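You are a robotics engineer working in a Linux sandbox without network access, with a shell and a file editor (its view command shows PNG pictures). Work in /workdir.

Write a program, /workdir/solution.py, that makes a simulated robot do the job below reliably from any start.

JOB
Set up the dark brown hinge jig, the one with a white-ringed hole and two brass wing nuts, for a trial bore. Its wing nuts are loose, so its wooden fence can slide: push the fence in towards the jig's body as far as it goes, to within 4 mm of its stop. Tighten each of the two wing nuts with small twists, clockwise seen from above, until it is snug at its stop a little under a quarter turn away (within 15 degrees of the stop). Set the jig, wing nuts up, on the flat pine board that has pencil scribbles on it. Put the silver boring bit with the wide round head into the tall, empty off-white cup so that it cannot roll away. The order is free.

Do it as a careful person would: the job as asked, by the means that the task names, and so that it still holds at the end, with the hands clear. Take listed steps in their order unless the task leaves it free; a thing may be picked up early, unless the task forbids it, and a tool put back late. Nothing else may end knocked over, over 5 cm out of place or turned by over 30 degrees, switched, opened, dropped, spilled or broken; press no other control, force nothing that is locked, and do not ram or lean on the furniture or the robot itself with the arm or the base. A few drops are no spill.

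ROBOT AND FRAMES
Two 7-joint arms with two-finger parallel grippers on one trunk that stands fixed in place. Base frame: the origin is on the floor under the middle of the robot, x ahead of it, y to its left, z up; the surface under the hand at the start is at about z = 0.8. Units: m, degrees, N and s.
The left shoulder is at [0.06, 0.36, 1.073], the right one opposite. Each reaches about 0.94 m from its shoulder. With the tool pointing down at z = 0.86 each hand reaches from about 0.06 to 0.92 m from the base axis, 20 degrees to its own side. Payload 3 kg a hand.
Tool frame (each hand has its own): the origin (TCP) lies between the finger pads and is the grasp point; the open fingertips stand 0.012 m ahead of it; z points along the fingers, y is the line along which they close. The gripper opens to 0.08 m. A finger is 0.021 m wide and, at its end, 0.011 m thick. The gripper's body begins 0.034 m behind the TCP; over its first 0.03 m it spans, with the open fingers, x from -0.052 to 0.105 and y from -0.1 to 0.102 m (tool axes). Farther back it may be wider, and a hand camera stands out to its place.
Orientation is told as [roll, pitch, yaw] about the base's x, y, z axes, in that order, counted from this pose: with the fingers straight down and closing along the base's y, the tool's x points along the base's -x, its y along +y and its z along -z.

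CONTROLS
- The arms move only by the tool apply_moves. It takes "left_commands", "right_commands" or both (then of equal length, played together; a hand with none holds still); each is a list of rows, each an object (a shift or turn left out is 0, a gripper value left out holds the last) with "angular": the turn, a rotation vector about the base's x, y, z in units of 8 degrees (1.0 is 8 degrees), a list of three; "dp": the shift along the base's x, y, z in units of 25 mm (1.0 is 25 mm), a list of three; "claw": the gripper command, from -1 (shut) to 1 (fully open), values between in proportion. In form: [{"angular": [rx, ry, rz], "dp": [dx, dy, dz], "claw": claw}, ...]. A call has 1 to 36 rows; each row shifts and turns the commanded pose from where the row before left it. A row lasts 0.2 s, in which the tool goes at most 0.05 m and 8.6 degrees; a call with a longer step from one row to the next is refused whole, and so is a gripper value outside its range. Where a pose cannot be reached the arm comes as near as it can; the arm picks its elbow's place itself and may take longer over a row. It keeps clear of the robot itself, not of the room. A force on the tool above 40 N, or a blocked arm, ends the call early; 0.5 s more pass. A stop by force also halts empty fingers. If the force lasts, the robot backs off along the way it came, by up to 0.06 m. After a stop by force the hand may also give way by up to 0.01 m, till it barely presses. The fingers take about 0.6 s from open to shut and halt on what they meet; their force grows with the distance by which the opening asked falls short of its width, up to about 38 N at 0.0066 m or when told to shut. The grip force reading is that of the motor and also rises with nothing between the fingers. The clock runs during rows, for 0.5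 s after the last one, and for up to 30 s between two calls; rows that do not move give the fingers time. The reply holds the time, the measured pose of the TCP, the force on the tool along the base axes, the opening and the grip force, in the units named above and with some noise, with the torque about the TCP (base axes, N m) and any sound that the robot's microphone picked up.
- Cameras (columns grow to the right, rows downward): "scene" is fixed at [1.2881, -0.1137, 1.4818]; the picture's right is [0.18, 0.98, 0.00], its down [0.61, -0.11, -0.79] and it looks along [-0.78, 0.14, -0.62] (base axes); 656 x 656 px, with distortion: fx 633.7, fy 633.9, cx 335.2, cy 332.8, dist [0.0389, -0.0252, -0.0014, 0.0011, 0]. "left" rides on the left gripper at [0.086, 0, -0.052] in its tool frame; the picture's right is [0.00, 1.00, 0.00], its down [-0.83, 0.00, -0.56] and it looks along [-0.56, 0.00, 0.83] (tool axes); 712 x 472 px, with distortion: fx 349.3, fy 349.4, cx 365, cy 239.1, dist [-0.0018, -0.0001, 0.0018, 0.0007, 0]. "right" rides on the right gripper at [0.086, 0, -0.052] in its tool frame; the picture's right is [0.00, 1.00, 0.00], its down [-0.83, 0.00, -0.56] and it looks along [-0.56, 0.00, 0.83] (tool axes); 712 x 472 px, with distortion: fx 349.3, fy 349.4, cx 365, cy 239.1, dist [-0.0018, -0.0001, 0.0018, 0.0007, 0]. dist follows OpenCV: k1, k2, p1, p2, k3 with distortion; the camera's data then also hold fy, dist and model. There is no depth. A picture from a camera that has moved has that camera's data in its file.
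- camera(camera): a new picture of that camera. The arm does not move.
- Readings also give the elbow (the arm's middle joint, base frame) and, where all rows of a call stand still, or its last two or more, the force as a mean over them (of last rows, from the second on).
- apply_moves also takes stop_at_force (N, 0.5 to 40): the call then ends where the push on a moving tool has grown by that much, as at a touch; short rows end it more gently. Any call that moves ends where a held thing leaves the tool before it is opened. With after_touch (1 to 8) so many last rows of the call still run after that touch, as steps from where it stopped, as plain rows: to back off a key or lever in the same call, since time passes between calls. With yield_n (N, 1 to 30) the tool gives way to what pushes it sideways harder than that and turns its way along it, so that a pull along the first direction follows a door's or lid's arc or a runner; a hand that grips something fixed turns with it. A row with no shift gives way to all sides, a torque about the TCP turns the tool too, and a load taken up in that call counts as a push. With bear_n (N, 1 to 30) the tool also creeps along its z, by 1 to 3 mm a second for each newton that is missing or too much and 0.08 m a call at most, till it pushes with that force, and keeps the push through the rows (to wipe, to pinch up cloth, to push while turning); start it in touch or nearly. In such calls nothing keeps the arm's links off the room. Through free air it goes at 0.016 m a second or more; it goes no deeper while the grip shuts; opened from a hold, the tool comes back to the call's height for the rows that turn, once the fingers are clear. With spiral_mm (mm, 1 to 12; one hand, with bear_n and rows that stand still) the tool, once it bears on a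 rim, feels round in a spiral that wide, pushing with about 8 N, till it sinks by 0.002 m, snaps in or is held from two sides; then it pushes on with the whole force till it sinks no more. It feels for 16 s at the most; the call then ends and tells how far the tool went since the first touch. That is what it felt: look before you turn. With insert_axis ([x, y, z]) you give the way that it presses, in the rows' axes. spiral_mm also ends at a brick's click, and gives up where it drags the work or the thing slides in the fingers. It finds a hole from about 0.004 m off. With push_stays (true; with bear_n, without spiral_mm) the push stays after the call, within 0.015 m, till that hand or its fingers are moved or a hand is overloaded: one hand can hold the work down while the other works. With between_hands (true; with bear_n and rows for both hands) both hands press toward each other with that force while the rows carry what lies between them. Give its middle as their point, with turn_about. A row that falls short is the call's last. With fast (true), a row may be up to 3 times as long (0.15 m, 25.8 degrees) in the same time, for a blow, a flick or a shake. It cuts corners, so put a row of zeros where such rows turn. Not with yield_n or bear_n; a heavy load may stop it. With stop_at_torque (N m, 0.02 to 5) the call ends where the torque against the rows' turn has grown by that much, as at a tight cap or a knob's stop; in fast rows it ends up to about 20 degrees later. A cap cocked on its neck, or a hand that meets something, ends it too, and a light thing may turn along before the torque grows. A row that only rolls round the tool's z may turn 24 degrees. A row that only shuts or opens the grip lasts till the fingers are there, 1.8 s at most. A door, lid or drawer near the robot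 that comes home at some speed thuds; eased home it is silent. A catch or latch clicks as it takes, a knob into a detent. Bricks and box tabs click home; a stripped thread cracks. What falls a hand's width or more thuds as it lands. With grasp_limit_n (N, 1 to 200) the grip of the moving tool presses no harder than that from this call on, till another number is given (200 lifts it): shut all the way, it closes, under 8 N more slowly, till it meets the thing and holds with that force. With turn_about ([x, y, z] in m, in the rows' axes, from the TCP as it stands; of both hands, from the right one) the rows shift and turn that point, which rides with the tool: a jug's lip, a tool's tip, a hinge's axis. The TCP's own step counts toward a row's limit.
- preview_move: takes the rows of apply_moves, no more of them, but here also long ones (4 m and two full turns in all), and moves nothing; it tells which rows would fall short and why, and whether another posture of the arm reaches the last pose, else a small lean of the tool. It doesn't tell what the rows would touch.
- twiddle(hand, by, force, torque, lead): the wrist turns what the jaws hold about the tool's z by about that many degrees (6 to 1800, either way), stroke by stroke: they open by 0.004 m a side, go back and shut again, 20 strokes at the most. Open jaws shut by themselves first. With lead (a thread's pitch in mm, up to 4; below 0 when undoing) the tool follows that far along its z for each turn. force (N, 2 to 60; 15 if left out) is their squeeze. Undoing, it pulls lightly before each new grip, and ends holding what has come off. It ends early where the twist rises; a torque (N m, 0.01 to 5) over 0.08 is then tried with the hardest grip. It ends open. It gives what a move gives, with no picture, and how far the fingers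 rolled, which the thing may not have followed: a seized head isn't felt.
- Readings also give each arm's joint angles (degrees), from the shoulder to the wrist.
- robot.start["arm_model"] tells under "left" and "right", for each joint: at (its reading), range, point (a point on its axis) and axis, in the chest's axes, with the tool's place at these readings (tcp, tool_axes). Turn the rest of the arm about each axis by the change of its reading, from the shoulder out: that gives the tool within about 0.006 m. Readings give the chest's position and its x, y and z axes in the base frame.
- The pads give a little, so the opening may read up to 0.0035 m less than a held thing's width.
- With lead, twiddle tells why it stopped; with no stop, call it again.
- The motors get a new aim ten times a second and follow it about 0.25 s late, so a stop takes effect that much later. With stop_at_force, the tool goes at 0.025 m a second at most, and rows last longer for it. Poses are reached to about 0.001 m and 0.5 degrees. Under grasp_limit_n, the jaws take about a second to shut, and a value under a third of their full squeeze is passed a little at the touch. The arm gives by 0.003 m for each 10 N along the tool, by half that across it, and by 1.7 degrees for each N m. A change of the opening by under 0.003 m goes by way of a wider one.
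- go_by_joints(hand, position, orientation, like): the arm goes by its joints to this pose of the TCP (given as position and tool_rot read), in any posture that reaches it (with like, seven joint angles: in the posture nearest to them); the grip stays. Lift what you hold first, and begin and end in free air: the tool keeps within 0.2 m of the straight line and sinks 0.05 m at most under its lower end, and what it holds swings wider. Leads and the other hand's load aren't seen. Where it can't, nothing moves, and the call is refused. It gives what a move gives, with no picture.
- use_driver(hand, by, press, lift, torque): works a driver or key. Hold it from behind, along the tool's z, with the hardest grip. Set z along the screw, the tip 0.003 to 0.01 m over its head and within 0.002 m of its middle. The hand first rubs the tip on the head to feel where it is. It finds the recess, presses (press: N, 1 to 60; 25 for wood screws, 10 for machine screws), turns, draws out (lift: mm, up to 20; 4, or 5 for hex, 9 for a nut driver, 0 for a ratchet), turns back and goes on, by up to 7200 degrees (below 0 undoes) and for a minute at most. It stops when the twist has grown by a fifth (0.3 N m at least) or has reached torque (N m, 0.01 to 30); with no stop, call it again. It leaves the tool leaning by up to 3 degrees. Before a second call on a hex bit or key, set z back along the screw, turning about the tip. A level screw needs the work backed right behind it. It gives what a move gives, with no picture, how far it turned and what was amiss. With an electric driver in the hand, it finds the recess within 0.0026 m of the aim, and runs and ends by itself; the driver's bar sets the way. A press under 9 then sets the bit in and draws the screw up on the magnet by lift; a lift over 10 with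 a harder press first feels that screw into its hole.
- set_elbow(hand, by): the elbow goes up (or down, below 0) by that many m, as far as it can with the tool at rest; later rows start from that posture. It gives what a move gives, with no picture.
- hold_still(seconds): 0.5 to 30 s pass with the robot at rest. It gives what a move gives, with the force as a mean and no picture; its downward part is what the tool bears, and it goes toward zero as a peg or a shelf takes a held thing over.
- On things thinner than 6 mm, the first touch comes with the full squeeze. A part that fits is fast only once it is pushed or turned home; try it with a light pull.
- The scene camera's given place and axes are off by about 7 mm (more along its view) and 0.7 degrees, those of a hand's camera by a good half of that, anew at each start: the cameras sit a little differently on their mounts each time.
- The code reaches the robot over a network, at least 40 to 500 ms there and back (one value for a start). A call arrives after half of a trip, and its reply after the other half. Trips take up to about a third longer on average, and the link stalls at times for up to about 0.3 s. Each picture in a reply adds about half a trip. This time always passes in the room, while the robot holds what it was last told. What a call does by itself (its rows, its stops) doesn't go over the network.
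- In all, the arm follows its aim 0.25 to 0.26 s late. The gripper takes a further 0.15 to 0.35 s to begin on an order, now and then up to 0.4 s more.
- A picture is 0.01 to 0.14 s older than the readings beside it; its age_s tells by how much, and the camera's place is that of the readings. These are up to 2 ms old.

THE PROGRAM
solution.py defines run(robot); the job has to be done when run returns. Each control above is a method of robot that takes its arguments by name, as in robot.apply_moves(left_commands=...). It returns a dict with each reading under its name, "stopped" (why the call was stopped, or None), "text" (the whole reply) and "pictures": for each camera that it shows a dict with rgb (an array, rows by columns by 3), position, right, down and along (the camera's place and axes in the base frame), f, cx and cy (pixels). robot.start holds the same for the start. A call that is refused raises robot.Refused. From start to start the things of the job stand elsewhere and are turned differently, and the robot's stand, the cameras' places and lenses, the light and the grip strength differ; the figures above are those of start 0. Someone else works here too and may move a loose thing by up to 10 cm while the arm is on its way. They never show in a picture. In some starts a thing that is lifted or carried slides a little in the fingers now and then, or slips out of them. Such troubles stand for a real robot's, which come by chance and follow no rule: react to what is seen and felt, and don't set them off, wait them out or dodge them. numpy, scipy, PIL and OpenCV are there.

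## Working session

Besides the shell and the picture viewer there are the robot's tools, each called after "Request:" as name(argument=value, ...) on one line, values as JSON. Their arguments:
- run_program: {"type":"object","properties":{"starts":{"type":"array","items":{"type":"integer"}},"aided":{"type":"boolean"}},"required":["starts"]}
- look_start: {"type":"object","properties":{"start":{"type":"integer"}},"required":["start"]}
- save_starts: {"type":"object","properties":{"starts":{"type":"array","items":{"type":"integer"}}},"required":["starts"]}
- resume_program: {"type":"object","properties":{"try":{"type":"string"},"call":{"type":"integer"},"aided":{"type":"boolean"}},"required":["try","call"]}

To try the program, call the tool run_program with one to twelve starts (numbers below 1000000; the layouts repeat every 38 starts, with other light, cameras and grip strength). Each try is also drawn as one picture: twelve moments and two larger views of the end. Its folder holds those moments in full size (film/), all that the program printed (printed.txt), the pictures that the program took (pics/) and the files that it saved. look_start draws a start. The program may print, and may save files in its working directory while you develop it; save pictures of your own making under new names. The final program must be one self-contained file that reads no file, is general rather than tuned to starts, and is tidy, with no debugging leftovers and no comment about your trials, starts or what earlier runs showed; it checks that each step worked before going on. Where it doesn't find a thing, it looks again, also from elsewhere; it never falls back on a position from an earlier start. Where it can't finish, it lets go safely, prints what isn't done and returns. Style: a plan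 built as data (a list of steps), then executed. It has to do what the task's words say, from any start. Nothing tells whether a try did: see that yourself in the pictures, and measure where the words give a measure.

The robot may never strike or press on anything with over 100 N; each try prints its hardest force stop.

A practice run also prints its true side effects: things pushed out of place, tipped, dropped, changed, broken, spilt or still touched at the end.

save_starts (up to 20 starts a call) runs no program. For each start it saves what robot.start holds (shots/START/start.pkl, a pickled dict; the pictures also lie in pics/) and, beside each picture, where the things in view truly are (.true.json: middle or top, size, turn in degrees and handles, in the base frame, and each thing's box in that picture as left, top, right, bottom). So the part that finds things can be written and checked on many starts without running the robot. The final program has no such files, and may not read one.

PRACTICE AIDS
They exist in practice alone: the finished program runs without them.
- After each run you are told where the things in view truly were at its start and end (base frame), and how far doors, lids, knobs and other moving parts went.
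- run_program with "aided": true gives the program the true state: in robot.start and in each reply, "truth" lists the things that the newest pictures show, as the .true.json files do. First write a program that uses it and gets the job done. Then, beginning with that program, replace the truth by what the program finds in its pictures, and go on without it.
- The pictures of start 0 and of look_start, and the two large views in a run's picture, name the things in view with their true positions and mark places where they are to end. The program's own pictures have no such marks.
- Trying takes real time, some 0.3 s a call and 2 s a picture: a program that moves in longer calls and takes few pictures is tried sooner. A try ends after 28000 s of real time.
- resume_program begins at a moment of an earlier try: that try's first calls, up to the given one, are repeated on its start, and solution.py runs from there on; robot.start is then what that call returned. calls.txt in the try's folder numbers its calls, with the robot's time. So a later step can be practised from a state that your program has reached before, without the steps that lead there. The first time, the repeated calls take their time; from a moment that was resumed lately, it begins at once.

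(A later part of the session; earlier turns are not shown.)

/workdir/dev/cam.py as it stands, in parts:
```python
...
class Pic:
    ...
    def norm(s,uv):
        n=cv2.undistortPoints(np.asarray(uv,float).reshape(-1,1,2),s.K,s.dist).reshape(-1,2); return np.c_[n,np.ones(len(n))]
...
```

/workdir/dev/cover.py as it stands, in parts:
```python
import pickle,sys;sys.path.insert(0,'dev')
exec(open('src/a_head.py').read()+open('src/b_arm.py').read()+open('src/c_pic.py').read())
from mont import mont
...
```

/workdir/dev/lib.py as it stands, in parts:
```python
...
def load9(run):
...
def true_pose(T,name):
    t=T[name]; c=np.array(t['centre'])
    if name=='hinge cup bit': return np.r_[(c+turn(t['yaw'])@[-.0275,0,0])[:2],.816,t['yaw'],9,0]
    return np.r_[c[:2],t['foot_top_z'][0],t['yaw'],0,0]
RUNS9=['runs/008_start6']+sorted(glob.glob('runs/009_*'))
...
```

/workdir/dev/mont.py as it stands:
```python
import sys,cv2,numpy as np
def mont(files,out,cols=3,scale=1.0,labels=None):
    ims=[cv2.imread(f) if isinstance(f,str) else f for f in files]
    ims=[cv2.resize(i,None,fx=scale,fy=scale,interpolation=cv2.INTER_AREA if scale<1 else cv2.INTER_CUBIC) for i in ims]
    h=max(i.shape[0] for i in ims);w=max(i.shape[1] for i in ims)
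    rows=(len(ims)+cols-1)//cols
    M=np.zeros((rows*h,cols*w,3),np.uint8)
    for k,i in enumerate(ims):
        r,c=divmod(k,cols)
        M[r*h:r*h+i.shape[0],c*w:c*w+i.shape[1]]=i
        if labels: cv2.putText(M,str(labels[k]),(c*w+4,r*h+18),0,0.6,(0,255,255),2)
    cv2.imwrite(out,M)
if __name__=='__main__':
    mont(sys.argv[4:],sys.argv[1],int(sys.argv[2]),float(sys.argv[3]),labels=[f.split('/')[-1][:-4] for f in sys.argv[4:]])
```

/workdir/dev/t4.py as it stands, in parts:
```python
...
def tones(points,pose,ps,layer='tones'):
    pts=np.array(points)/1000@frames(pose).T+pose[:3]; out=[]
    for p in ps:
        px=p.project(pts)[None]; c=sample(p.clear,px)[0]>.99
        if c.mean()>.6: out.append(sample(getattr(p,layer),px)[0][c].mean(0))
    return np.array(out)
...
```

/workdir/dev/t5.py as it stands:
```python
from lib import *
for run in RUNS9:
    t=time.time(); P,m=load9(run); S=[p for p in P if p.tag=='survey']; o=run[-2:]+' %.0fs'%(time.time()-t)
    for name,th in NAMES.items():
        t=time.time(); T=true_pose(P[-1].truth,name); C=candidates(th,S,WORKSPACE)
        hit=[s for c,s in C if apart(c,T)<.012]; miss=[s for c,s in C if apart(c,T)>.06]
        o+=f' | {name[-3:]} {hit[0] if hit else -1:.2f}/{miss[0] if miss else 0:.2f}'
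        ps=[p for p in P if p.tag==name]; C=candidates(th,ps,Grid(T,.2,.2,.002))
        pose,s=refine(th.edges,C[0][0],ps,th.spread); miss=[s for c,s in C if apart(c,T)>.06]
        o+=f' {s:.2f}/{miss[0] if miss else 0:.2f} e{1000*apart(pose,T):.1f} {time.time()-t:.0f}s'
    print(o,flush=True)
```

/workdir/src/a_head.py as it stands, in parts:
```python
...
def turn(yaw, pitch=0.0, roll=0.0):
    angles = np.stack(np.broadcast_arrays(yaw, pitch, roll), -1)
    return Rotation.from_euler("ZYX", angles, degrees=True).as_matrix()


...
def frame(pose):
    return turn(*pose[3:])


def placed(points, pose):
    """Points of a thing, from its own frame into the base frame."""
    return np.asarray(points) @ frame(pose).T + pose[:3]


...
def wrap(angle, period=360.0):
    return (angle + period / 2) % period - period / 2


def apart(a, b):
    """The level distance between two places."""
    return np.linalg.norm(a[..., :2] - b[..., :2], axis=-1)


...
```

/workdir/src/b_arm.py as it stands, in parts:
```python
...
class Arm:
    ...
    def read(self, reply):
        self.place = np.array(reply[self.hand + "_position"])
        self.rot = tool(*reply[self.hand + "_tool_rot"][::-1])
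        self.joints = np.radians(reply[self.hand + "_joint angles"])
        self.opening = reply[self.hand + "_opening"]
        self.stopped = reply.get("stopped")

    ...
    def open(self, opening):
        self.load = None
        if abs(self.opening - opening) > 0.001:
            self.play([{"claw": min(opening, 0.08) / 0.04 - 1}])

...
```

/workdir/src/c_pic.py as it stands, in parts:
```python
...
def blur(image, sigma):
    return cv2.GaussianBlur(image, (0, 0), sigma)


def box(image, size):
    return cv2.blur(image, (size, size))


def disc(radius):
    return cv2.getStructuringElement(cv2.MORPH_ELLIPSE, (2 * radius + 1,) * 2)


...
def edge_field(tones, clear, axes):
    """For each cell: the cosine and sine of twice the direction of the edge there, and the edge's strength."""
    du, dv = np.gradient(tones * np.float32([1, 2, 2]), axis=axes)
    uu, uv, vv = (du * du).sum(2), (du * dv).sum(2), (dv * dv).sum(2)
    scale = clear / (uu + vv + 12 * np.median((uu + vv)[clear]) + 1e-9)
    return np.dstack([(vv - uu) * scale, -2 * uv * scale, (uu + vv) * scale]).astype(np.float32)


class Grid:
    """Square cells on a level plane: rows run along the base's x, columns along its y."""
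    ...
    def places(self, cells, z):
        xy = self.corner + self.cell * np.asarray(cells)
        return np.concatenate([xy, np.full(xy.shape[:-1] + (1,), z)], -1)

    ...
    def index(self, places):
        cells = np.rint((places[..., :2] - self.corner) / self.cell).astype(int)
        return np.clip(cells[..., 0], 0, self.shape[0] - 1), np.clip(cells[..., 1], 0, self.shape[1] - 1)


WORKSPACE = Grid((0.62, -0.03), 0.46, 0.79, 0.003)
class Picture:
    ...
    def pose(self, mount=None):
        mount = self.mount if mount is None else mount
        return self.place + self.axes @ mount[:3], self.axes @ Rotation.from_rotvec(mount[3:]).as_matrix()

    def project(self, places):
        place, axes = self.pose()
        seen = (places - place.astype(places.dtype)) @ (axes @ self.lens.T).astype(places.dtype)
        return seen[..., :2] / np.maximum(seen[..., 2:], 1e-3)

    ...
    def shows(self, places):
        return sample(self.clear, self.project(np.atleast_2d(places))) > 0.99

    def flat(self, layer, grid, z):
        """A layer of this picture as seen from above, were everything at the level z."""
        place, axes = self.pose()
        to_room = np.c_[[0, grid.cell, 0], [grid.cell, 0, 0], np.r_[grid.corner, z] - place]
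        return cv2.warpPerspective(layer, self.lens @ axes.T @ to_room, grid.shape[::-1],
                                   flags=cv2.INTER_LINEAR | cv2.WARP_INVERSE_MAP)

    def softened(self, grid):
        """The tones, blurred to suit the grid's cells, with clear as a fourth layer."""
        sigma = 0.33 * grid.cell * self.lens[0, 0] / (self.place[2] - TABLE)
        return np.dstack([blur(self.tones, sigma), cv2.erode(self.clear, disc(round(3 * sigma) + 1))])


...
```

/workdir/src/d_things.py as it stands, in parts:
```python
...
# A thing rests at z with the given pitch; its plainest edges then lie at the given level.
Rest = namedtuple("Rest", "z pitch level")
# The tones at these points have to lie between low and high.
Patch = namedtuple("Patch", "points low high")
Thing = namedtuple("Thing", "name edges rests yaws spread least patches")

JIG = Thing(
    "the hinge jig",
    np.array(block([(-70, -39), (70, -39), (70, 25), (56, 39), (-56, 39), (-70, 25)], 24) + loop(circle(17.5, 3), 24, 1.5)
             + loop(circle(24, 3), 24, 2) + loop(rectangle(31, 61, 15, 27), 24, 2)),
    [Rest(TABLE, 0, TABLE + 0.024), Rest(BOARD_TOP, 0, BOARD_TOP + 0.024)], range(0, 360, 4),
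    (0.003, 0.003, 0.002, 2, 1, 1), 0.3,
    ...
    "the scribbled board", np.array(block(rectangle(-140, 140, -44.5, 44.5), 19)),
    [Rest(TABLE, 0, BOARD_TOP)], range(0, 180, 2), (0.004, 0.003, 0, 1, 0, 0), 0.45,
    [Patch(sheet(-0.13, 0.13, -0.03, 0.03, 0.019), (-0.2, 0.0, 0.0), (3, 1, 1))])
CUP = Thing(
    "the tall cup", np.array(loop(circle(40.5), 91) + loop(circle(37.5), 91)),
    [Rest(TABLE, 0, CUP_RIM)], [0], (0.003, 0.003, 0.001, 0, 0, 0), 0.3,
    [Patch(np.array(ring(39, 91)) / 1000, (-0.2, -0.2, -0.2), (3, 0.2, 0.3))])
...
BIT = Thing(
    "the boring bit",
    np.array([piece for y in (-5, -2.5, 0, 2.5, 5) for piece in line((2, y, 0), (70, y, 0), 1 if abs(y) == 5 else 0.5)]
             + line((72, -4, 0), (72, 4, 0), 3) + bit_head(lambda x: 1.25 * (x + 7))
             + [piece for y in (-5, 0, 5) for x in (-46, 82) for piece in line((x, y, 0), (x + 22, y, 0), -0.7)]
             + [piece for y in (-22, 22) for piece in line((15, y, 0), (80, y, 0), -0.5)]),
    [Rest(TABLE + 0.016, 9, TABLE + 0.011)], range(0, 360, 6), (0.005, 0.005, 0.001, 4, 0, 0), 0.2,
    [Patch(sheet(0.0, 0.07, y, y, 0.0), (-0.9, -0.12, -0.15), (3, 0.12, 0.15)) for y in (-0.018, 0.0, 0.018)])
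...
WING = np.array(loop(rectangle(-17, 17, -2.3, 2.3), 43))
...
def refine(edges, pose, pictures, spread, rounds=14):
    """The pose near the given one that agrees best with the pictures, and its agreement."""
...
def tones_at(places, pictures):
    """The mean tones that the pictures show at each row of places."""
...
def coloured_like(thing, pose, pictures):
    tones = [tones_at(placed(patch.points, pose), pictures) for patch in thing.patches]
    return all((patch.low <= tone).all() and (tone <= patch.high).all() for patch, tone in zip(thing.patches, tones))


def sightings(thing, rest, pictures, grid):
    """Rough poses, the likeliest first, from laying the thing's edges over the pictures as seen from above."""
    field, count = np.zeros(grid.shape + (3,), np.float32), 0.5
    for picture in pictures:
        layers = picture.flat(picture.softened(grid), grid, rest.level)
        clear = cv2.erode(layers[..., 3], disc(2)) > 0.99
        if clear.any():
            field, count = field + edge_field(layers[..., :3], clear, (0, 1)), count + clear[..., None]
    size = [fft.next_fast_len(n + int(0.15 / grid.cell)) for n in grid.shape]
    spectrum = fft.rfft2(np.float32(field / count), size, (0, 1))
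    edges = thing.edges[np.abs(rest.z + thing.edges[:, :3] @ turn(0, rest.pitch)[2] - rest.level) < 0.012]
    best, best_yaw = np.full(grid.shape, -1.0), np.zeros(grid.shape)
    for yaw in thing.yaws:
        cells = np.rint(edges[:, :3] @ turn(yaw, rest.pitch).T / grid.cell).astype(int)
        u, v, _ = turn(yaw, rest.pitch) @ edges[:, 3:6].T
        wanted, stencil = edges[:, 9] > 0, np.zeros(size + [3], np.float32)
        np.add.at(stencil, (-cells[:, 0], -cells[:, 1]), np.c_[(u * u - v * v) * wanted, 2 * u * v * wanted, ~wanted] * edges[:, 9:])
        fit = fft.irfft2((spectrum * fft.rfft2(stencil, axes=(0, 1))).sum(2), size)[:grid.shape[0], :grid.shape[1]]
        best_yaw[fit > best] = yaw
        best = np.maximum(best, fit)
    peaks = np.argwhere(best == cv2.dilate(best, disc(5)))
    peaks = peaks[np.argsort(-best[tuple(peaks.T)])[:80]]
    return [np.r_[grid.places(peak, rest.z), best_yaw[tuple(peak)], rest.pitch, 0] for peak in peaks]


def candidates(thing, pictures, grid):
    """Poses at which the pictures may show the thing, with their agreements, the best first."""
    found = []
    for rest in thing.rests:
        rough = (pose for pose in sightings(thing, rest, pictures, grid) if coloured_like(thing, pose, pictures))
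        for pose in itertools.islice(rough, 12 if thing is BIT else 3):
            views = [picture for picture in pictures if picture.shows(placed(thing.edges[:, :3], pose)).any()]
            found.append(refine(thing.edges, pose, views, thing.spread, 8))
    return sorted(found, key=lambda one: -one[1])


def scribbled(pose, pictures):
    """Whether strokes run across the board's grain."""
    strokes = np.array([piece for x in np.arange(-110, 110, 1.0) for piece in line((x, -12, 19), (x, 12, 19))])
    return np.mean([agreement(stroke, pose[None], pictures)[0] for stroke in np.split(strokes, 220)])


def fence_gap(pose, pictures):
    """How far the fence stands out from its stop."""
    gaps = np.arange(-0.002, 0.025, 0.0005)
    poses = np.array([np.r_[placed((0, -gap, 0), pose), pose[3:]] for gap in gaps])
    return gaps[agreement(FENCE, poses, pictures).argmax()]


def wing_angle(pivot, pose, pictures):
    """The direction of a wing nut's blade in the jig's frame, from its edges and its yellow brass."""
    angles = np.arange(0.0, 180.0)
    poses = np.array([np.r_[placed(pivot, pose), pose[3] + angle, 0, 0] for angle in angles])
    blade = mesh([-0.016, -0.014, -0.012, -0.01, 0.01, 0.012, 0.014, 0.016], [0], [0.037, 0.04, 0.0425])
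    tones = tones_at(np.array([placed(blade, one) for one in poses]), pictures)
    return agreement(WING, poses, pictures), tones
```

```bash
cd /workdir; cat >> dev/lib.py <<'E'
def crop(p,pose,edges=None,half=.07,size=200):
    c=p.project(placed([[.028,0,0]],pose) if edges is BIT.edges else pose[None,:3])[0]; r=half*349/np.linalg.norm(p.place-pose[:3]); k=size/2/r
    M=np.array([[k,0,size/2-k*c[0]],[0,k,size/2-k*c[1]]]); im=cv2.warpAffine(np.ascontiguousarray(p.rgb),M,(size,size),flags=cv2.INTER_CUBIC)[:,:,::-1].copy()
    return im,M
def draw(p,edges,pose,half=.07,size=200,dots=True):
    im,M=crop(p,pose,edges,half,size)
    if dots:
        pts=placed(edges[:,:3],pose); vis=(((p.place-pts)*(edges[:,6:9]@frame(pose).T)).sum(1)>0)&(edges[:,9]>0)
        for q in p.project(pts[vis])*M[0,0]+M[:,2]:
            if 0<=q.min() and q.max()<size-1: im[int(round(q[1])),int(round(q[0]))]=(0,255,0)
    return im
E
cat > dev/t6.py <<'E'
from lib import *
ims=[];lab=[]
for run in RUNS9:
    if run[-2:] not in('57','58','66','68','70','62'): continue
    P,m=load9(run); S=[p for p in P if p.tag=='survey']; T=true_pose(P[-1].truth,'hinge cup bit')
    if run[-2:]=='68':
        ps=[p for p in P if p.tag.startswith('pencil')]; B=true_pose(P[-1].truth,ps[0].tag); print('board',tones_at(placed(BOARD.patches[0].points,B),ps))
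    R=sightings(BIT,BIT.rests[0],S,WORKSPACE); k=[i for i,r in enumerate(R) if apart(r,T)<.015]
    print(run[-2:],k,[tones_at(placed(q.points,T),S).round(2) for q in BIT.patches],sum(coloured_like(BIT,r,S) for r in R))
    V=[p for p in S if p.shows(T[:3]).all()]; V.sort(key=lambda p:apart(p.place,T))
    for p in (V*2)[:2]+[p for p in P if p.tag=='hinge cup bit'][:3]: ims.append(draw(p,BIT.edges,T,dots=False)); lab.append(run[-2:])
    for c,s in [c for c in candidates(BIT,S,WORKSPACE) if apart(c[0],T)>.05][:3]:
        V=[p for p in S if p.shows(c[:3]).all()] or S; V.sort(key=lambda p:apart(p.place,c)); ims.append(draw(V[0],BIT.edges,c)); lab.append('%.2f'%s)
mont(ims,'dev/v.png',8,1,lab)
E
python3 dev/t6.py
```

```text
57 [27] [array([-0.48,  0.01,  0.01], dtype=float32), array([-0.08,  0.01, -0.03], dtype=float32), array([-0.29,  0.01,  0.01], dtype=float32)] 53
58 [11] [array([-0.33,  0.  ,  0.  ], dtype=float32), array([-0.03,  0.  , -0.02], dtype=float32), array([ 0.11, -0.01, -0.02], dtype=float32)] 48
62 [0] [array([-0.07,  0.01,  0.01], dtype=float32), array([ 0.17,  0.  , -0.03], dtype=float32), array([-0.1 ,  0.02,  0.01], dtype=float32)] 50
66 [9] [array([-0.42,  0.  ,  0.  ], dtype=float32), array([-0.03,  0.01, -0.01], dtype=float32), array([-0.07,  0.01,  0.01], dtype=float32)] 54
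board [ 0.3229216  -0.00910599  0.04592016]
68 [] [array([-0.11, -0.  , -0.  ], dtype=float32), array([ 0.01,  0.01, -0.04], dtype=float32), array([-0.36, -0.  ,  0.  ], dtype=float32)] 38
70 [0] [array([-0.02, -0.  , -0.  ], dtype=float32), array([ 0.18,  0.  , -0.03], dtype=float32), array([-0.04, -0.  , -0.  ], dtype=float32)] 59
```

View /workdir/dev/v.png

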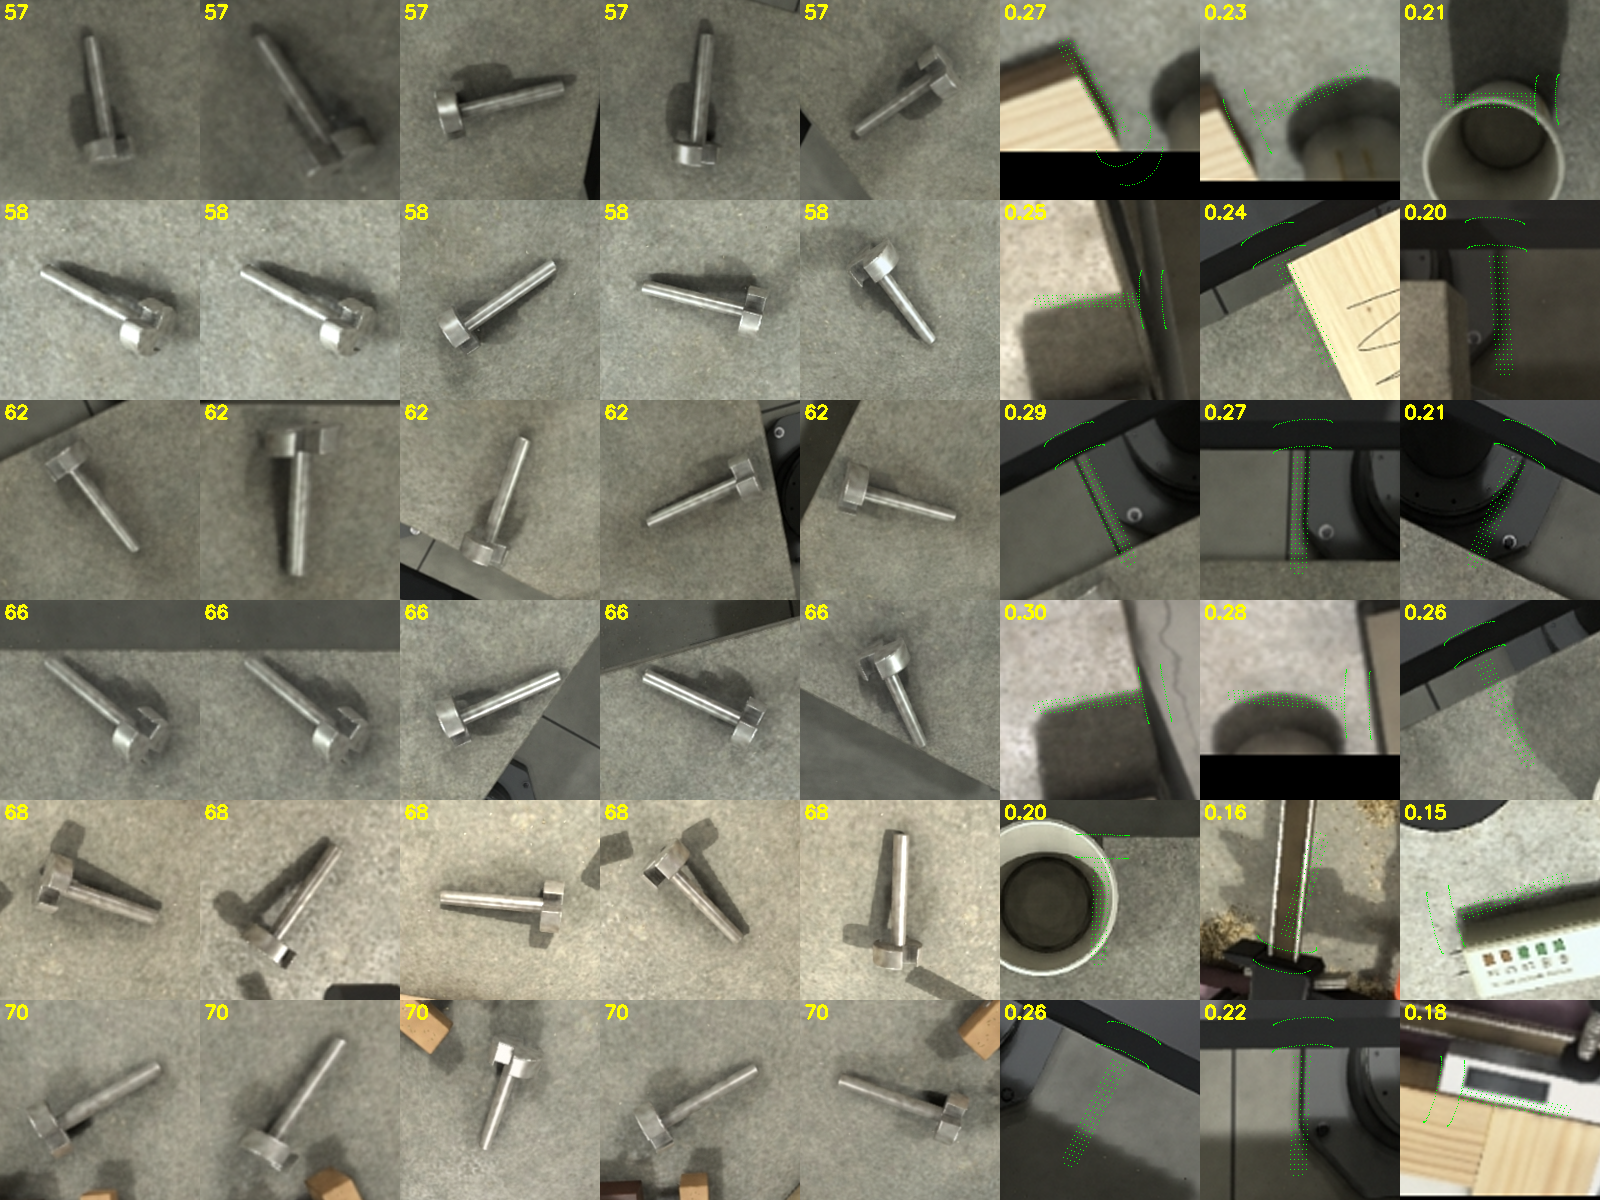

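```bash
cd /workdir; python3 - <<'E'
s=open('src/d_things.py').read()
a=s.index('def sightings(');b=s.index('def scribbled(')
s=s[:a]+'''def from_above(pictures, grid, level, measure):
    """The mean over the pictures of a measure taken on their tones, were everything at that level."""
    total, count = 0, 0.5
    for picture in pictures:
        layers = picture.flat(picture.softened(grid), grid, level)
        clear = cv2.erode(layers[..., 3], disc(2)) > 0.99
        total, count = total + measure(layers[..., :3], clear), count + clear[..., None]
    return np.float32(total / count)


def outline_fits(thing, rest, pictures, grid):
    """For each yaw, a map of how well the thing's plainest edges fit with its origin in each cell."""
    size = [fft.next_fast_len(n + int(0.15 / grid.cell)) for n in grid.shape]
    spectrum = fft.rfft2(from_above(pictures, grid, rest.level, lambda *view: edge_field(*view, (0, 1))), size, (0, 1))
    edges = thing.edges[np.abs(rest.z + thing.edges[:, :3] @ turn(0, rest.pitch)[2] - rest.level) < 0.012]
    for yaw in rest.yaws:
        cells = np.rint(edges[:, :3] @ turn(yaw, rest.pitch).T / grid.cell).astype(int)
        u, v, _ = turn(yaw, rest.pitch) @ edges[:, 3:6].T
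        wanted, stencil = edges[:, 9] > 0, np.zeros(size + [3], np.float32)
        np.add.at(stencil, (-cells[:, 0], -cells[:, 1]), np.c_[(u * u - v * v) * wanted, 2 * u * v * wanted, ~wanted] * edges[:, 9:])
        yield yaw, fft.irfft2((spectrum * fft.rfft2(stencil, axes=(0, 1))).sum(2), size)[:grid.shape[0], :grid.shape[1]]


def gleam_fits(thing, rest, pictures, grid):
    """Like outline_fits, from the gleam along a shank: brighter than both its sides, and no longer than a shank."""
    light = from_above(pictures, grid, rest.level, lambda tones, clear: ((tones[..., 0] - box(tones[..., 0], 7)) * clear)[..., None])

    def shifted(image, yaw, x, y):
        row, col, _ = turn(yaw) @ (x, y, 0) / grid.cell
        return cv2.warpAffine(image, np.array([[1, 0, -col], [0, 1, -row]]), grid.shape[::-1])

    for yaw in rest.yaws:
        stroke = sum(shifted(light, yaw, x, 0) for x in np.linspace(-0.012, 0.012, 7)) / 7
        gleam = stroke - np.maximum(shifted(stroke, yaw, 0, 0.0055), shifted(stroke, yaw, 0, -0.0055))
        along = [shifted(gleam, yaw, x, 0) for x in (0.022, 0.055, -0.036, 0.09)]
        yield yaw, np.minimum(*along[:2]) - np.maximum(np.maximum(*along[2:]), 0)


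def sightings(thing, rest, pictures, grid):
    """Rough poses of the thing in one way of resting, the likeliest first."""
    best, best_yaw = np.full(grid.shape, -np.inf), np.zeros(grid.shape)
    for yaw, fit in (gleam_fits if rest.gleams else outline_fits)(thing, rest, pictures, grid):
        best_yaw[fit > best] = yaw
        best = np.maximum(best, fit)
    peaks = np.argwhere(best == cv2.dilate(best, disc(5)))
    peaks = peaks[np.argsort(-best[tuple(peaks.T)])[:80]]
    return [np.r_[grid.places(peak, rest.z), best_yaw[tuple(peak)], rest.pitch, 0] for peak in peaks],best[tuple(peaks.T)]


def candidates(thing, pictures, grid):
    """Poses at which the pictures may show the thing, with their agreements, the best first."""
    found = []
    for rest in thing.rests:
        rough = (pose for pose in sightings(thing, rest, pictures, grid)[0] if coloured_like(thing, pose, pictures))
        for pose in itertools.islice(rough, 6 if rest.gleams else 3):
            views = [picture for picture in pictures if picture.shows(placed(thing.edges[:, :3], pose)).any()]
            found.append(refine(thing.edges, pose, views, thing.spread, 8))
    return sorted(found, key=lambda one: -one[1])


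'''+s[b:]
s=s.replace('"z pitch level")','"z pitch level yaws gleams", defaults=[False])').replace('"name edges rests yaws spread','"name edges rests spread')
s=s.replace('[Rest(TABLE, 0, TABLE + 0.024), Rest(BOARD_TOP, 0, BOARD_TOP + 0.024)], range(0, 360, 4),','[Rest(z, 0, z + 0.024, range(0, 360, 4)) for z in (TABLE, BOARD_TOP)],')
s=s.replace('[Rest(TABLE, 0, BOARD_TOP)], range(0, 180, 2),','[Rest(TABLE, 0, BOARD_TOP, range(0, 180, 2))],').replace('[Rest(TABLE, 0, CUP_RIM)], [0],','[Rest(TABLE, 0, CUP_RIM, [0])],')
s=s.replace('[Rest(TABLE + 0.016, 9, TABLE + 0.011)], range(0, 360, 6),','[Rest(TABLE + 0.016, 9, TABLE + 0.013, range(0, 360, 6), True)],')
s=s.replace('(-0.2, 0.0, 0.0), (3, 1, 1)','(-0.1, -0.1, -0.1), (3, 1, 1)')
open('src/d_things.py','w').write(s)
s=open('src/c_pic.py').read()
s=s.replace("12 * np.median((uu + vv)[clear]) + 1e-9)","12 * np.median((uu + vv)[clear] if clear.any() else 1) + 1e-9)")
open('src/c_pic.py','w').write(s)
E
cat > dev/t6.py <<'E'
from lib import *
ims=[];lab=[]
for run in RUNS9:
    P,m=load9(run); S=[p for p in P if p.tag=='survey']; T=true_pose(P[-1].truth,'hinge cup bit'); o=run[-2:]
    mid=lambda r:placed((.036,0,0),r)
    for ps,G in((S,WORKSPACE),([p for p in P if p.tag=='hinge cup bit'],Grid(T,.2,.2,.002))):
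        t=time.time();R,V=sightings(BIT,BIT.rests[0],ps,G); 
        ok=[coloured_like(BIT,r,ps) for r in R]; R=[r for r,k in zip(R,ok) if k]; V=V[ok]
        k=[i for i,r in enumerate(R) if apart(mid(r),mid(T))<.02]
        miss=[i for i,r in enumerate(R) if apart(mid(r),mid(T))>.05][0]
        o+=f' | {k} {V[k].round(2)} yawerr {[int(wrap(R[i][3]-T[3])) for i in k]} miss {V[miss]:.2f} {time.time()-t:.1f}s'
        c=R[miss]; W=[p for p in ps if p.shows(c[:3]).all()] or ps; W.sort(key=lambda p:apart(p.place,c)); ims.append(draw(W[0],BIT.edges,c,size=150)); lab.append('%.2f'%V[miss])
    print(o)
mont(ims,'dev/v.png',9,1,lab)
E
python3 dev/t6.py
```

```text
t6 | [3, 5] [0.17 0.17] yawerr [-4, -178] miss 0.37 1.8s | [1, 2] [0.23 0.23] yawerr [-178, 2] miss 0.26 0.8s
45 | [3, 4] [0.21 0.2 ] yawerr [177, 3] miss 0.37 1.4s | [2, 3, 23] [0.22 0.21 0.05] yawerr [3, -177, 9] miss 0.25 0.7s
47 | [18, 19] [0.15 0.15] yawerr [-3, 177] miss 0.35 1.8s | [3, 4, 5, 26] [0.21 0.18 0.18 0.02] yawerr [177, -3, 3, 3] miss 0.32 0.6s
49 | [0, 2] [0.21 0.2 ] yawerr [179, -1] miss 0.20 1.5s | [0, 1] [0.24 0.23] yawerr [-1, 179] miss 0.11 0.7s
51 | [3, 4] [0.29 0.29] yawerr [-179, 1] miss 0.38 1.6s | [0, 1, 21, 35] [0.34 0.33 0.04 0.03] yawerr [1, -179, -11, 175] miss 0.16 0.9s
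57 | [14, 15] [0.2  0.19] yawerr [-4, 176] miss 0.40 1.6s | [0, 1, 2, 3] [0.21 0.21 0.2  0.19] yawerr [176, -4, 176, -4] miss 0.15 0.5s
58 | [8, 11] [0.15 0.14] yawerr [177, -3] miss 0.37 1.3s | [0, 1, 13] [0.24 0.24 0.04] yawerr [-177, 3, 9] miss 0.12 0.5s
62 | [8, 10] [0.18 0.18] yawerr [1, -179] miss 0.37 1.6s | [0, 1] [0.32 0.32] yawerr [-179, 1] miss 0.19 0.6s
66 | [26, 28] [0.12 0.11] yawerr [-4, 176] miss 0.49 1.4s | [0, 1, 58] [0.23 0.21 0.02] yawerr [-178, 2, -58] miss 0.09 0.7s
67 | [2, 4] [0.26 0.25] yawerr [-3, 177] miss 0.50 1.2s | [0, 1] [0.26 0.26] yawerr [177, -3] miss 0.09 0.5s
68 | [12, 13, 14] [0.19 0.18 0.18] yawerr [2, 176, -178] miss 0.36 1.2s | [0, 1, 2, 6, 7] [0.2  0.19 0.19 0.06 0.06] yawerr [-4, 176, -178, 170, -10] miss 0.15 0.5s
70 | [5, 10] [0.2  0.18] yawerr [179, -1] miss 0.25 1.5s | [0, 2] [0.25 0.24] yawerr [-1, 179] miss 0.25 0.9s
74 | [4, 7] [0.22 0.2 ] yawerr [-3, 177] miss 0.32 1.7s | [0, 1] [0.22 0.22] yawerr [-3, 177] miss 0.12 0.7s
```

View /workdir/dev/v.png

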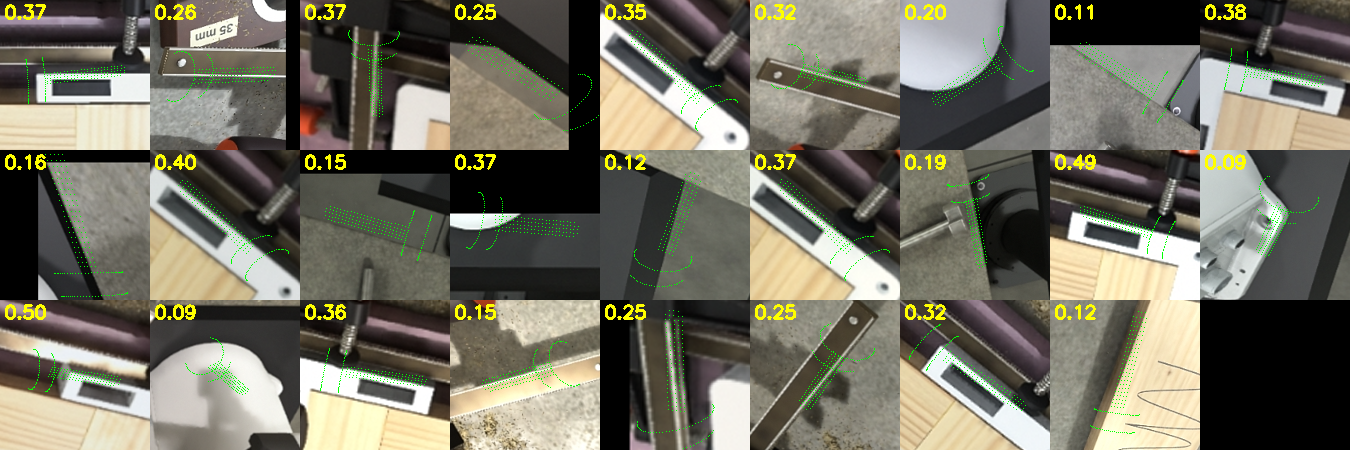

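```bash
cd /workdir; python3 - <<'E'
s=open('src/d_things.py').read()
s=s.replace("""lambda tones, clear: ((tones[..., 0] - box(tones[..., 0], 7)) * clear)[..., None])
""","""lambda tones, clear: tones[..., :1] * clear[..., None])[..., 0]
    busy = blur(np.abs(light - blur(light, 0.008 / grid.cell)), 0.006 / grid.cell)
""")
s=s.replace("""        yield yaw, np.minimum(*along[:2]) - np.maximum(np.maximum(*along[2:]), 0)
""","""        around = sum(shifted(busy, yaw, x, y) for x, y in ((0.05, 0.026), (0.05, -0.026), (0.098, 0), (-0.04, 0))) / 4
        yield yaw, (np.minimum(*along[:2]) - np.maximum(np.maximum(*along[2:]), 0)) / (0.02 + around)
""")
open('src/d_things.py','w').write(s)
E
python3 dev/t6.py
```

```text
t6 | [1, 2] [2.78 2.33] yawerr [176, 2] miss 3.18 2.0s | [0, 1] [5.53 5.37] yawerr [2, -178] miss 2.63 0.9s
45 | [0, 3] [4.27 3.26] yawerr [-3, 177] miss 3.37 2.1s | [0, 1] [6.78 4.81] yawerr [3, -177] miss 2.34 1.1s
47 | [0, 1] [4.53 3.83] yawerr [-3, 177] miss 2.96 2.5s | [0, 1] [7.3  5.41] yawerr [-3, 177] miss 4.18 0.9s
49 | [0, 1] [4.36 3.49] yawerr [-1, 179] miss 1.80 1.9s | [0, 1] [7.19 4.77] yawerr [-1, 179] miss 3.18 0.9s
51 | [0, 1] [6.59 5.2 ] yawerr [1, -179] miss 3.36 2.0s | [0, 1, 2, 3] [8.51 8.18 7.31 6.01] yawerr [1, 1, -179, -179] miss 0.88 1.1s
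57 | [0, 4] [4.19 2.66] yawerr [-4, 176] miss 4.12 2.1s | [0, 1, 2, 3] [4.43 4.36 4.31 3.91] yawerr [-4, -4, 176, 176] miss 1.40 1.0s
58 | [0, 3, 34] [1.99 1.59 0.75] yawerr [-3, 177, -165] miss 1.95 2.4s | [0, 1] [7.52 5.87] yawerr [3, -177] miss 0.91 0.9s
62 | [0, 1] [4.51 4.37] yawerr [1, -179] miss 3.17 1.8s | [0, 1] [5.53 5.36] yawerr [-179, 1] miss 3.46 0.8s
66 | [0, 2, 11] [2.37 1.8  1.14] yawerr [-4, 176, 164] miss 2.01 1.7s | [0, 1] [6.33 4.98] yawerr [2, -178] miss 1.28 0.8s
67 | [1, 3] [3.5  3.16] yawerr [-3, 177] miss 3.82 1.7s | [0, 1] [4.17 4.13] yawerr [177, -3] miss 1.41 0.6s
68 | [0, 1] [3.51 3.49] yawerr [2, -178] miss 3.05 2.0s | [0, 1] [5.25 4.48] yawerr [-4, 176] miss 0.88 0.7s
70 | [0, 1] [3.74 3.58] yawerr [5, 179] miss 2.64 2.2s | [0, 1] [6.18 5.42] yawerr [-1, 179] miss 2.96 1.1s
74 | [0, 1] [5.3  4.43] yawerr [-3, 177] miss 2.83 2.1s | [0, 1] [7.1  5.82] yawerr [-3, 177] miss 0.66 1.1s
```

```bash
cd /workdir; python3 - <<'E'
s=open('src/d_things.py').read()
s=s.replace(" for peak in peaks],best[tuple(peaks.T)]"," for peak in peaks]").replace("pictures, grid)[0] if col","pictures, grid) if col").replace("6 if rest.gleams else 3","10 if rest.gleams else 3")
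open('src/d_things.py','w').write(s)
E
python3 dev/t5.py > /tmp/t5.txt &
cat > dev/t7.py <<'E'
from lib import *
ims=[];lab=[]
for run in RUNS9:
    P,m=load9(run); S=[p for p in P if p.tag=='survey']; TT=P[-1].truth; o=run[-2:]
    ps=[p for p in P if p.tag.startswith('pencil')]; B=true_pose(TT,ps[0].tag)
    K=true_pose(TT,'pine block with nails'); K[2]=.819
    o+=' scr %.2f %.2f blk %.2f'%(scribbled(B,ps),scribbled(B,S),scribbled(K,S))
    ps=[p for p in P if p.tag=='hinge boring jig'][:3]; J,s=refine(JIG.edges,true_pose(TT,ps[0].tag),ps,JIG.spread)
    o+=' gap %.4f'%fence_gap(J,ps)
    for x,a in((-.05,100),(.05,60)):
        e,t=wing_angle((x,-.019,0),J,ps); y=t[:,2]-t[:,1]; c=e+2*y
        o+=f' | e {e.argmax()-a} {e.max():.2f} y {y.argmax()-a} {y.max():.2f}/{y[(a+80)%180]:.2f} c {c.argmax()-a}'
        ims.append(draw(ps[0],WING,np.r_[placed((x,-.019,0),J),J[3]+c.argmax(),0,0],half=.03,size=140))
    print(o)
mont(ims,'dev/v.png',9,1)
E
python3 dev/t7.py; wait; cut -d'|' -f1,3,5 /tmp/t5.txt
```

```text
t6 scr 0.10 0.11 blk -0.14 gap 0.0195 | e 0 0.51 y 0 0.33/-0.12 c 0 | e 0 0.47 y 0 0.32/-0.03 c 0
45 scr 0.09 0.10 blk -0.14 gap 0.0195 | e 0 0.57 y 0 0.31/-0.12 c 0 | e 0 0.52 y 1 0.30/-0.10 c 0
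47 scr 0.12 0.11 blk -0.15 gap 0.0195 | e 0 0.60 y -1 0.33/-0.06 c 0 | e -1 0.48 y -2 0.27/-0.03 c -2
49 scr 0.11 0.10 blk -0.15 gap 0.0190 | e 1 0.51 y 0 0.31/-0.10 c 0 | e 1 0.43 y 2 0.28/0.03 c 2
51 scr 0.09 0.09 blk -0.10 gap 0.0195 | e 2 0.52 y 2 0.26/-0.05 c 2 | e 0 0.51 y 2 0.27/-0.07 c 1
57 scr 0.09 0.09 blk -0.12 gap 0.0195 | e 0 0.45 y 0 0.29/-0.15 c 0 | e 0 0.55 y 2 0.32/-0.05 c 1
58 scr 0.12 0.11 blk -0.16 gap 0.0190 | e -1 0.52 y 0 0.30/-0.10 c 0 | e 1 0.51 y 0 0.32/0.01 c 0
62 scr 0.10 0.10 blk -0.12 gap 0.0195 | e 0 0.57 y 2 0.34/-0.02 c 1 | e 1 0.55 y 1 0.32/0.02 c 1
66 scr 0.11 0.09 blk -0.15 gap 0.0195 | e -2 0.46 y 0 0.26/-0.14 c -1 | e 1 0.50 y 2 0.29/-0.05 c 1
67 scr 0.11 0.11 blk -0.13 gap 0.0195 | e 1 0.58 y -2 0.31/-0.13 c 0 | e 0 0.51 y 1 0.34/-0.12 c 0
68 scr 0.10 0.11 blk -0.11 gap 0.0190 | e 1 0.47 y 0 0.28/-0.14 c 0 | e 1 0.51 y 1 0.29/-0.05 c 1
70 scr 0.13 0.13 blk -0.14 gap 0.0195 | e 0 0.53 y 1 0.31/-0.04 c 1 | e 1 0.55 y 1 0.31/0.02 c 1
74 scr 0.12 0.11 blk -0.14 gap 0.0190 | e 0 0.52 y -2 0.32/-0.11 c -1 | e -1 0.51 y 2 0.31/-0.01 c 1
t6 3s | ard 0.76/0.42 0.73/0.00 e0.8 5s | bit 0.31/0.19 0.28/0.16 e0.4 6s
45 5s | ard 0.75/0.33 0.75/0.44 e1.0 4s | bit 0.42/0.16 0.39/0.15 e1.3 6s
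47 2s | ard 0.77/0.34 0.79/0.30 e0.1 4s | bit 0.32/0.17 0.32/0.19 e1.4 5s
49 2s | ard 0.76/0.50 0.78/0.40 e1.0 5s | bit 0.37/0.17 0.34/0.13 e1.0 5s
51 2s | ard 0.73/0.00 0.73/0.00 e0.6 5s | bit 0.35/0.16 0.35/0.17 e1.1 5s
57 2s | ard 0.77/0.34 0.75/0.46 e0.7 4s | bit 0.28/0.21 0.32/0.13 e0.8 4s
58 2s | ard 0.75/0.35 0.73/0.38 e1.1 4s | bit 0.26/0.34 0.30/0.17 e1.2 5s
62 2s | ard 0.79/0.38 0.76/0.00 e0.6 4s | bit -1.00/0.21 0.30/0.13 e1.3 4s
66 2s | ard 0.71/0.43 0.73/0.00 e0.9 4s | bit 0.22/0.24 0.37/0.14 e0.8 5s
67 2s | ard 0.78/0.36 0.75/0.00 e0.7 5s | bit 0.33/0.13 0.38/0.11 e0.3 5s
68 2s | ard 0.73/0.34 0.77/0.29 e0.9 4s | bit 0.35/0.15 0.32/0.14 e1.9 5s
70 2s | ard 0.82/0.35 0.75/0.00 e0.1 4s | bit 0.34/0.18 0.25/0.11 e0.5 4s
74 2s | ard 0.76/0.33 0.72/0.44 e0.5 4s | bit 0.34/0.16 0.36/0.12 e1.0 6s
```

View /workdir/dev/v.png

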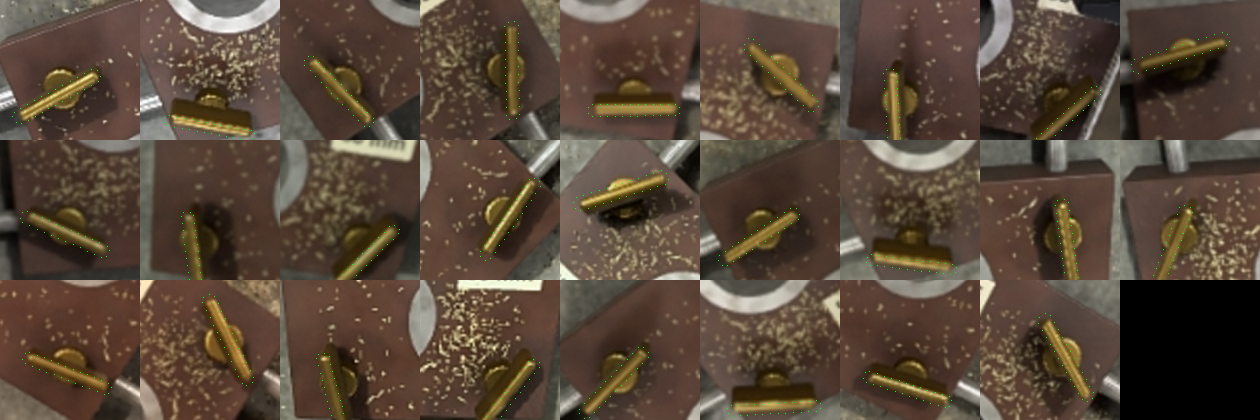

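```bash
cd /workdir; grep -l "55" dev/x[1-4].py; cat dev/x4.py | cut -c1-220; cat dev/xlib.py | cut -c1-200 | head -60; ls runs
```

```text
dev/x4.py
def tool(z,x):
    z=np.array(z,float);z/=np.linalg.norm(z);x=np.array(x,float);x-=z*(x@z);x/=np.linalg.norm(x);return np.c_[x,np.cross(z,x),z]
def run(robot):
    x=X(robot); h='left'
    x.upd(robot.camera(camera='scene'))
    def bit():
        t=x.truth['hinge cup bit']; print('   bit',t['centre'],t['size'],t['yaw'],t['tilt'],t['foot_top_z'],'cup',x.truth['mixing cup']['centre'],x.truth['mixing cup']['tilt']); return t
    J,yaw=x.jig()
    P=J(0,-.08,.026)
    x.move(h,[.6,.2,1.0],rpy(0,0,90),claw=-1); x.move(h,[.6,.2,1.0],rpy(0,0,160))
    R=rpy(0,25,160); tip=np.array([0,0,.0155])
    x.move(h,P+tip+[0,0,.05],R); print(x.st['text'])
    x.move(h,P+tip+[0,0,.005],R,step=.02)
    x.move(h,P+tip-[0,0,.01],R,step=.002,stop_at_force=8); x.jig(); print(x.st['text'][-400:])
    p,_=x.pose(h)
    for k in range(1,4):
        x.move(h,p+[-.03*k,0,-.002],R,step=.008); x.jig()
    x.snap('scene','c0')
    p,_=x.pose(h); x.move(h,p+[0,0,.08],R); x.jig()
    x.move(h,[.5,.3,1.05],rpy(0,0,80),claw=0); x.move(h,[.45,.3,1.05],rpy(0,0,0))
    t=bit(); a=np.radians(t['yaw']); s=np.array([np.cos(a),np.sin(a),0]); g=np.array(t['centre'])-s*.012; g[2]=.8145
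    h='right'; w=t['yaw']%360; w=w-360 if w>220 else w
    x.move(h,[.4,-.36,1.0],rpy(0,0,w/2),claw=0); x.move(h,[.4,-.36,1.0],rpy(0,0,w))
    R=rpy(0,0,w)
    x.move(h,g+[0,0,.06],R); x.snap(h,'c1'); print(x.st['right_joint angles'])
    x.move(h,g,R,step=.015); x.grip(h,-1); bit(); x.snap(h,'c2')
    x.move(h,g+[0,0,.08],R,step=.02); print('   mean',x.upd(robot.hold_still(seconds=2))['right_mean force']); bit()
    b=np.radians(55); zg=np.array([0,np.sin(b),-np.cos(b)]); s=np.array([0,np.cos(b),np.sin(b)])
    H=np.array([.42,0,.95])
    x.move(h,[.42,-.2,.95],rpy(0,0,(w+90)/2)); x.move(h,H,tool(zg,-s)); bit(); print(x.st['right_joint angles'])
    s2=s*np.cos(.16)+zg*np.sin(.16)
    Rt=tool(-s2,[-1,0,0])
    x.move('left',H+s2*.12,Rt); x.snap('left','c3'); x.snap('scene','c4')
    r=x.move('left',H+s2*.046,Rt,step=.015); print(r['text']); x.snap('left','c5'); x.snap('scene','c6')
    x.grip('left',-1); bit(); x.grip('right',0); bit()
    x.move('right',H-zg*.08); x.move('right',[.42,-.3,1.05],rpy(0,0,45))
    C=np.array(x.truth['mixing cup']['centre']); 
    x.move('left',[C[0],C[1],1.0],rpy(0,0,0)); bit(); x.snap('left','c7')
    x.move('left',[C[0],C[1],.9],rpy(0,0,0),step=.02)
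    x.move('left',[C[0],C[1],.865],rpy(0,0,0),step=.003,stop_at_force=3); bit();x.snap('left','c8')
    x.grip('left',-.4); bit(); x.move('left',[C[0],C[1],1.0],rpy(0,0,0),step=.02); bit()
    x.view('left',C,.2,rpy(0,30,0)); x.snap('left','c9')
import numpy as np, cv2, pickle, time
from scipy.spatial.transform import Rotation as Rot
R0=np.diag([-1.,1,-1])
def rpy(r,p,y): return Rot.from_euler('xyz',[r,p,y],degrees=True).as_matrix()@R0
def rz(a): return Rot.from_euler('z',a,degrees=True).as_matrix()
CAM_P=np.array([.086,0,-.052])
class X:
    def __init__(s,robot):
        s.r=robot; s.st=robot.start; s.n=0; s.truth={}
        s.upd(robot.start)
    def upd(s,r):
        s.st=r if 'left_position' in r else s.st
        for t in r.get('truth',[]) if isinstance(r.get('truth',[]),list) else r['truth'].get('things',[]):
            s.truth[t['name']]=t
        return r
    def pose(s,h): return np.array(s.st[h+'_position']),rpy(*s.st[h+'_tool_rot'])
    def rows(s,h,p,R,step=.04,ang=8.,claw=None,minrows=1):
        p0,Ra=s.pose(h)
        if R is None: R=Ra
        d=np.array(p)-p0; rv=Rot.from_matrix(R@Ra.T).as_rotvec(degrees=True)
        n=int(max(minrows,np.ceil(np.linalg.norm(d)/step),np.ceil(np.linalg.norm(rv)/ang)))
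        row={'dp':list(d/n/.025),'angular':list(rv/n/8)}
        if claw is not None: row['claw']=claw
        return [dict(row) for _ in range(n)]
    def move(s,h,p,R=None,step=.04,ang=8.,claw=None,minrows=1,**kw):
        rows=s.rows(h,p,R,step,ang,claw,minrows)
        t=time.time()
        for i in range(0,len(rows),36):
            r=s.upd(s.r.apply_moves(**{h+'_commands':rows[i:i+36]},**kw))
            if r['stopped']: break
        q,Q=s.pose(h)
        print(f"move {h} t={r['time']} err={np.round((q-p)*1000,1)} rot={r[h+'_tool_rot']} F={r[h+'_ft_force']} T={r[h+'_ft_torque']} open={r[h+'_opening']} gf={r[h+'_finger_force']} stop={r['stopped'
        return r
    def grip(s,h,c,**kw):
        r=s.upd(s.r.apply_moves(**{h+'_commands':[{'claw':c}]},**kw))
        print(f"grip {h} t={r['time']} F={r[h+'_ft_force']} T={r[h+'_ft_torque']} open={r[h+'_opening']} gf={r[h+'_finger_force']} stop={r['stopped']}")
        return r
    def view(s,h,target,dist,R):
        along=R@np.array([-.5628,0,.8266])
        cam=np.array(target)-along*dist
        return s.move(h,cam-R@CAM_P,R)
    def save(s,r,name):
        pickle.dump({k:(v if k!='pictures' else {c:dict(p) for c,p in v.items()}) for k,v in r.items()},open(name+'.pkl','wb'))
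    def snap(s,h,name):
        r=s.upd(s.r.camera(camera=h)); p=dict(r['pictures'][h]); p['truth']=r.get('truth'); p['st']={k:v for k,v in s.st.items() if k not in('pictures','truth')}
        pickle.dump(p,open(name+'.pkl','wb')); return p
    def jig(s):
        t=s.truth; j=t['hinge boring jig']
        a=np.array(t['jig right wing cam']['pivot'])-np.array(t['jig left wing cam']['pivot'])
        print('   jig',j['centre'],j['yaw'],j['tilt'],'fence',t['jig fence']['now'],'wings',t['jig left wing cam']['now'],t['jig right wing cam']['now'])
        c=np.array(j['centre'])-[0,0,.012]; Rj=rz(j['yaw'])
        return (lambda x,y,z:c+Rj@np.array([x,y,z])),j['yaw']
def wrap(a,m=180): return (a+m/2)%m-m/2
003_start1
004_start1
005_start1
006_start1
007_start7
008_start6
009_start45
009_start47
009_start49
009_start51
009_start57
009_start58
009_start62
009_start66
009_start67
009_start68
009_start70
009_start74
010_start7
011_start7
012_start1
013_start1
014_start1
015_start1
```

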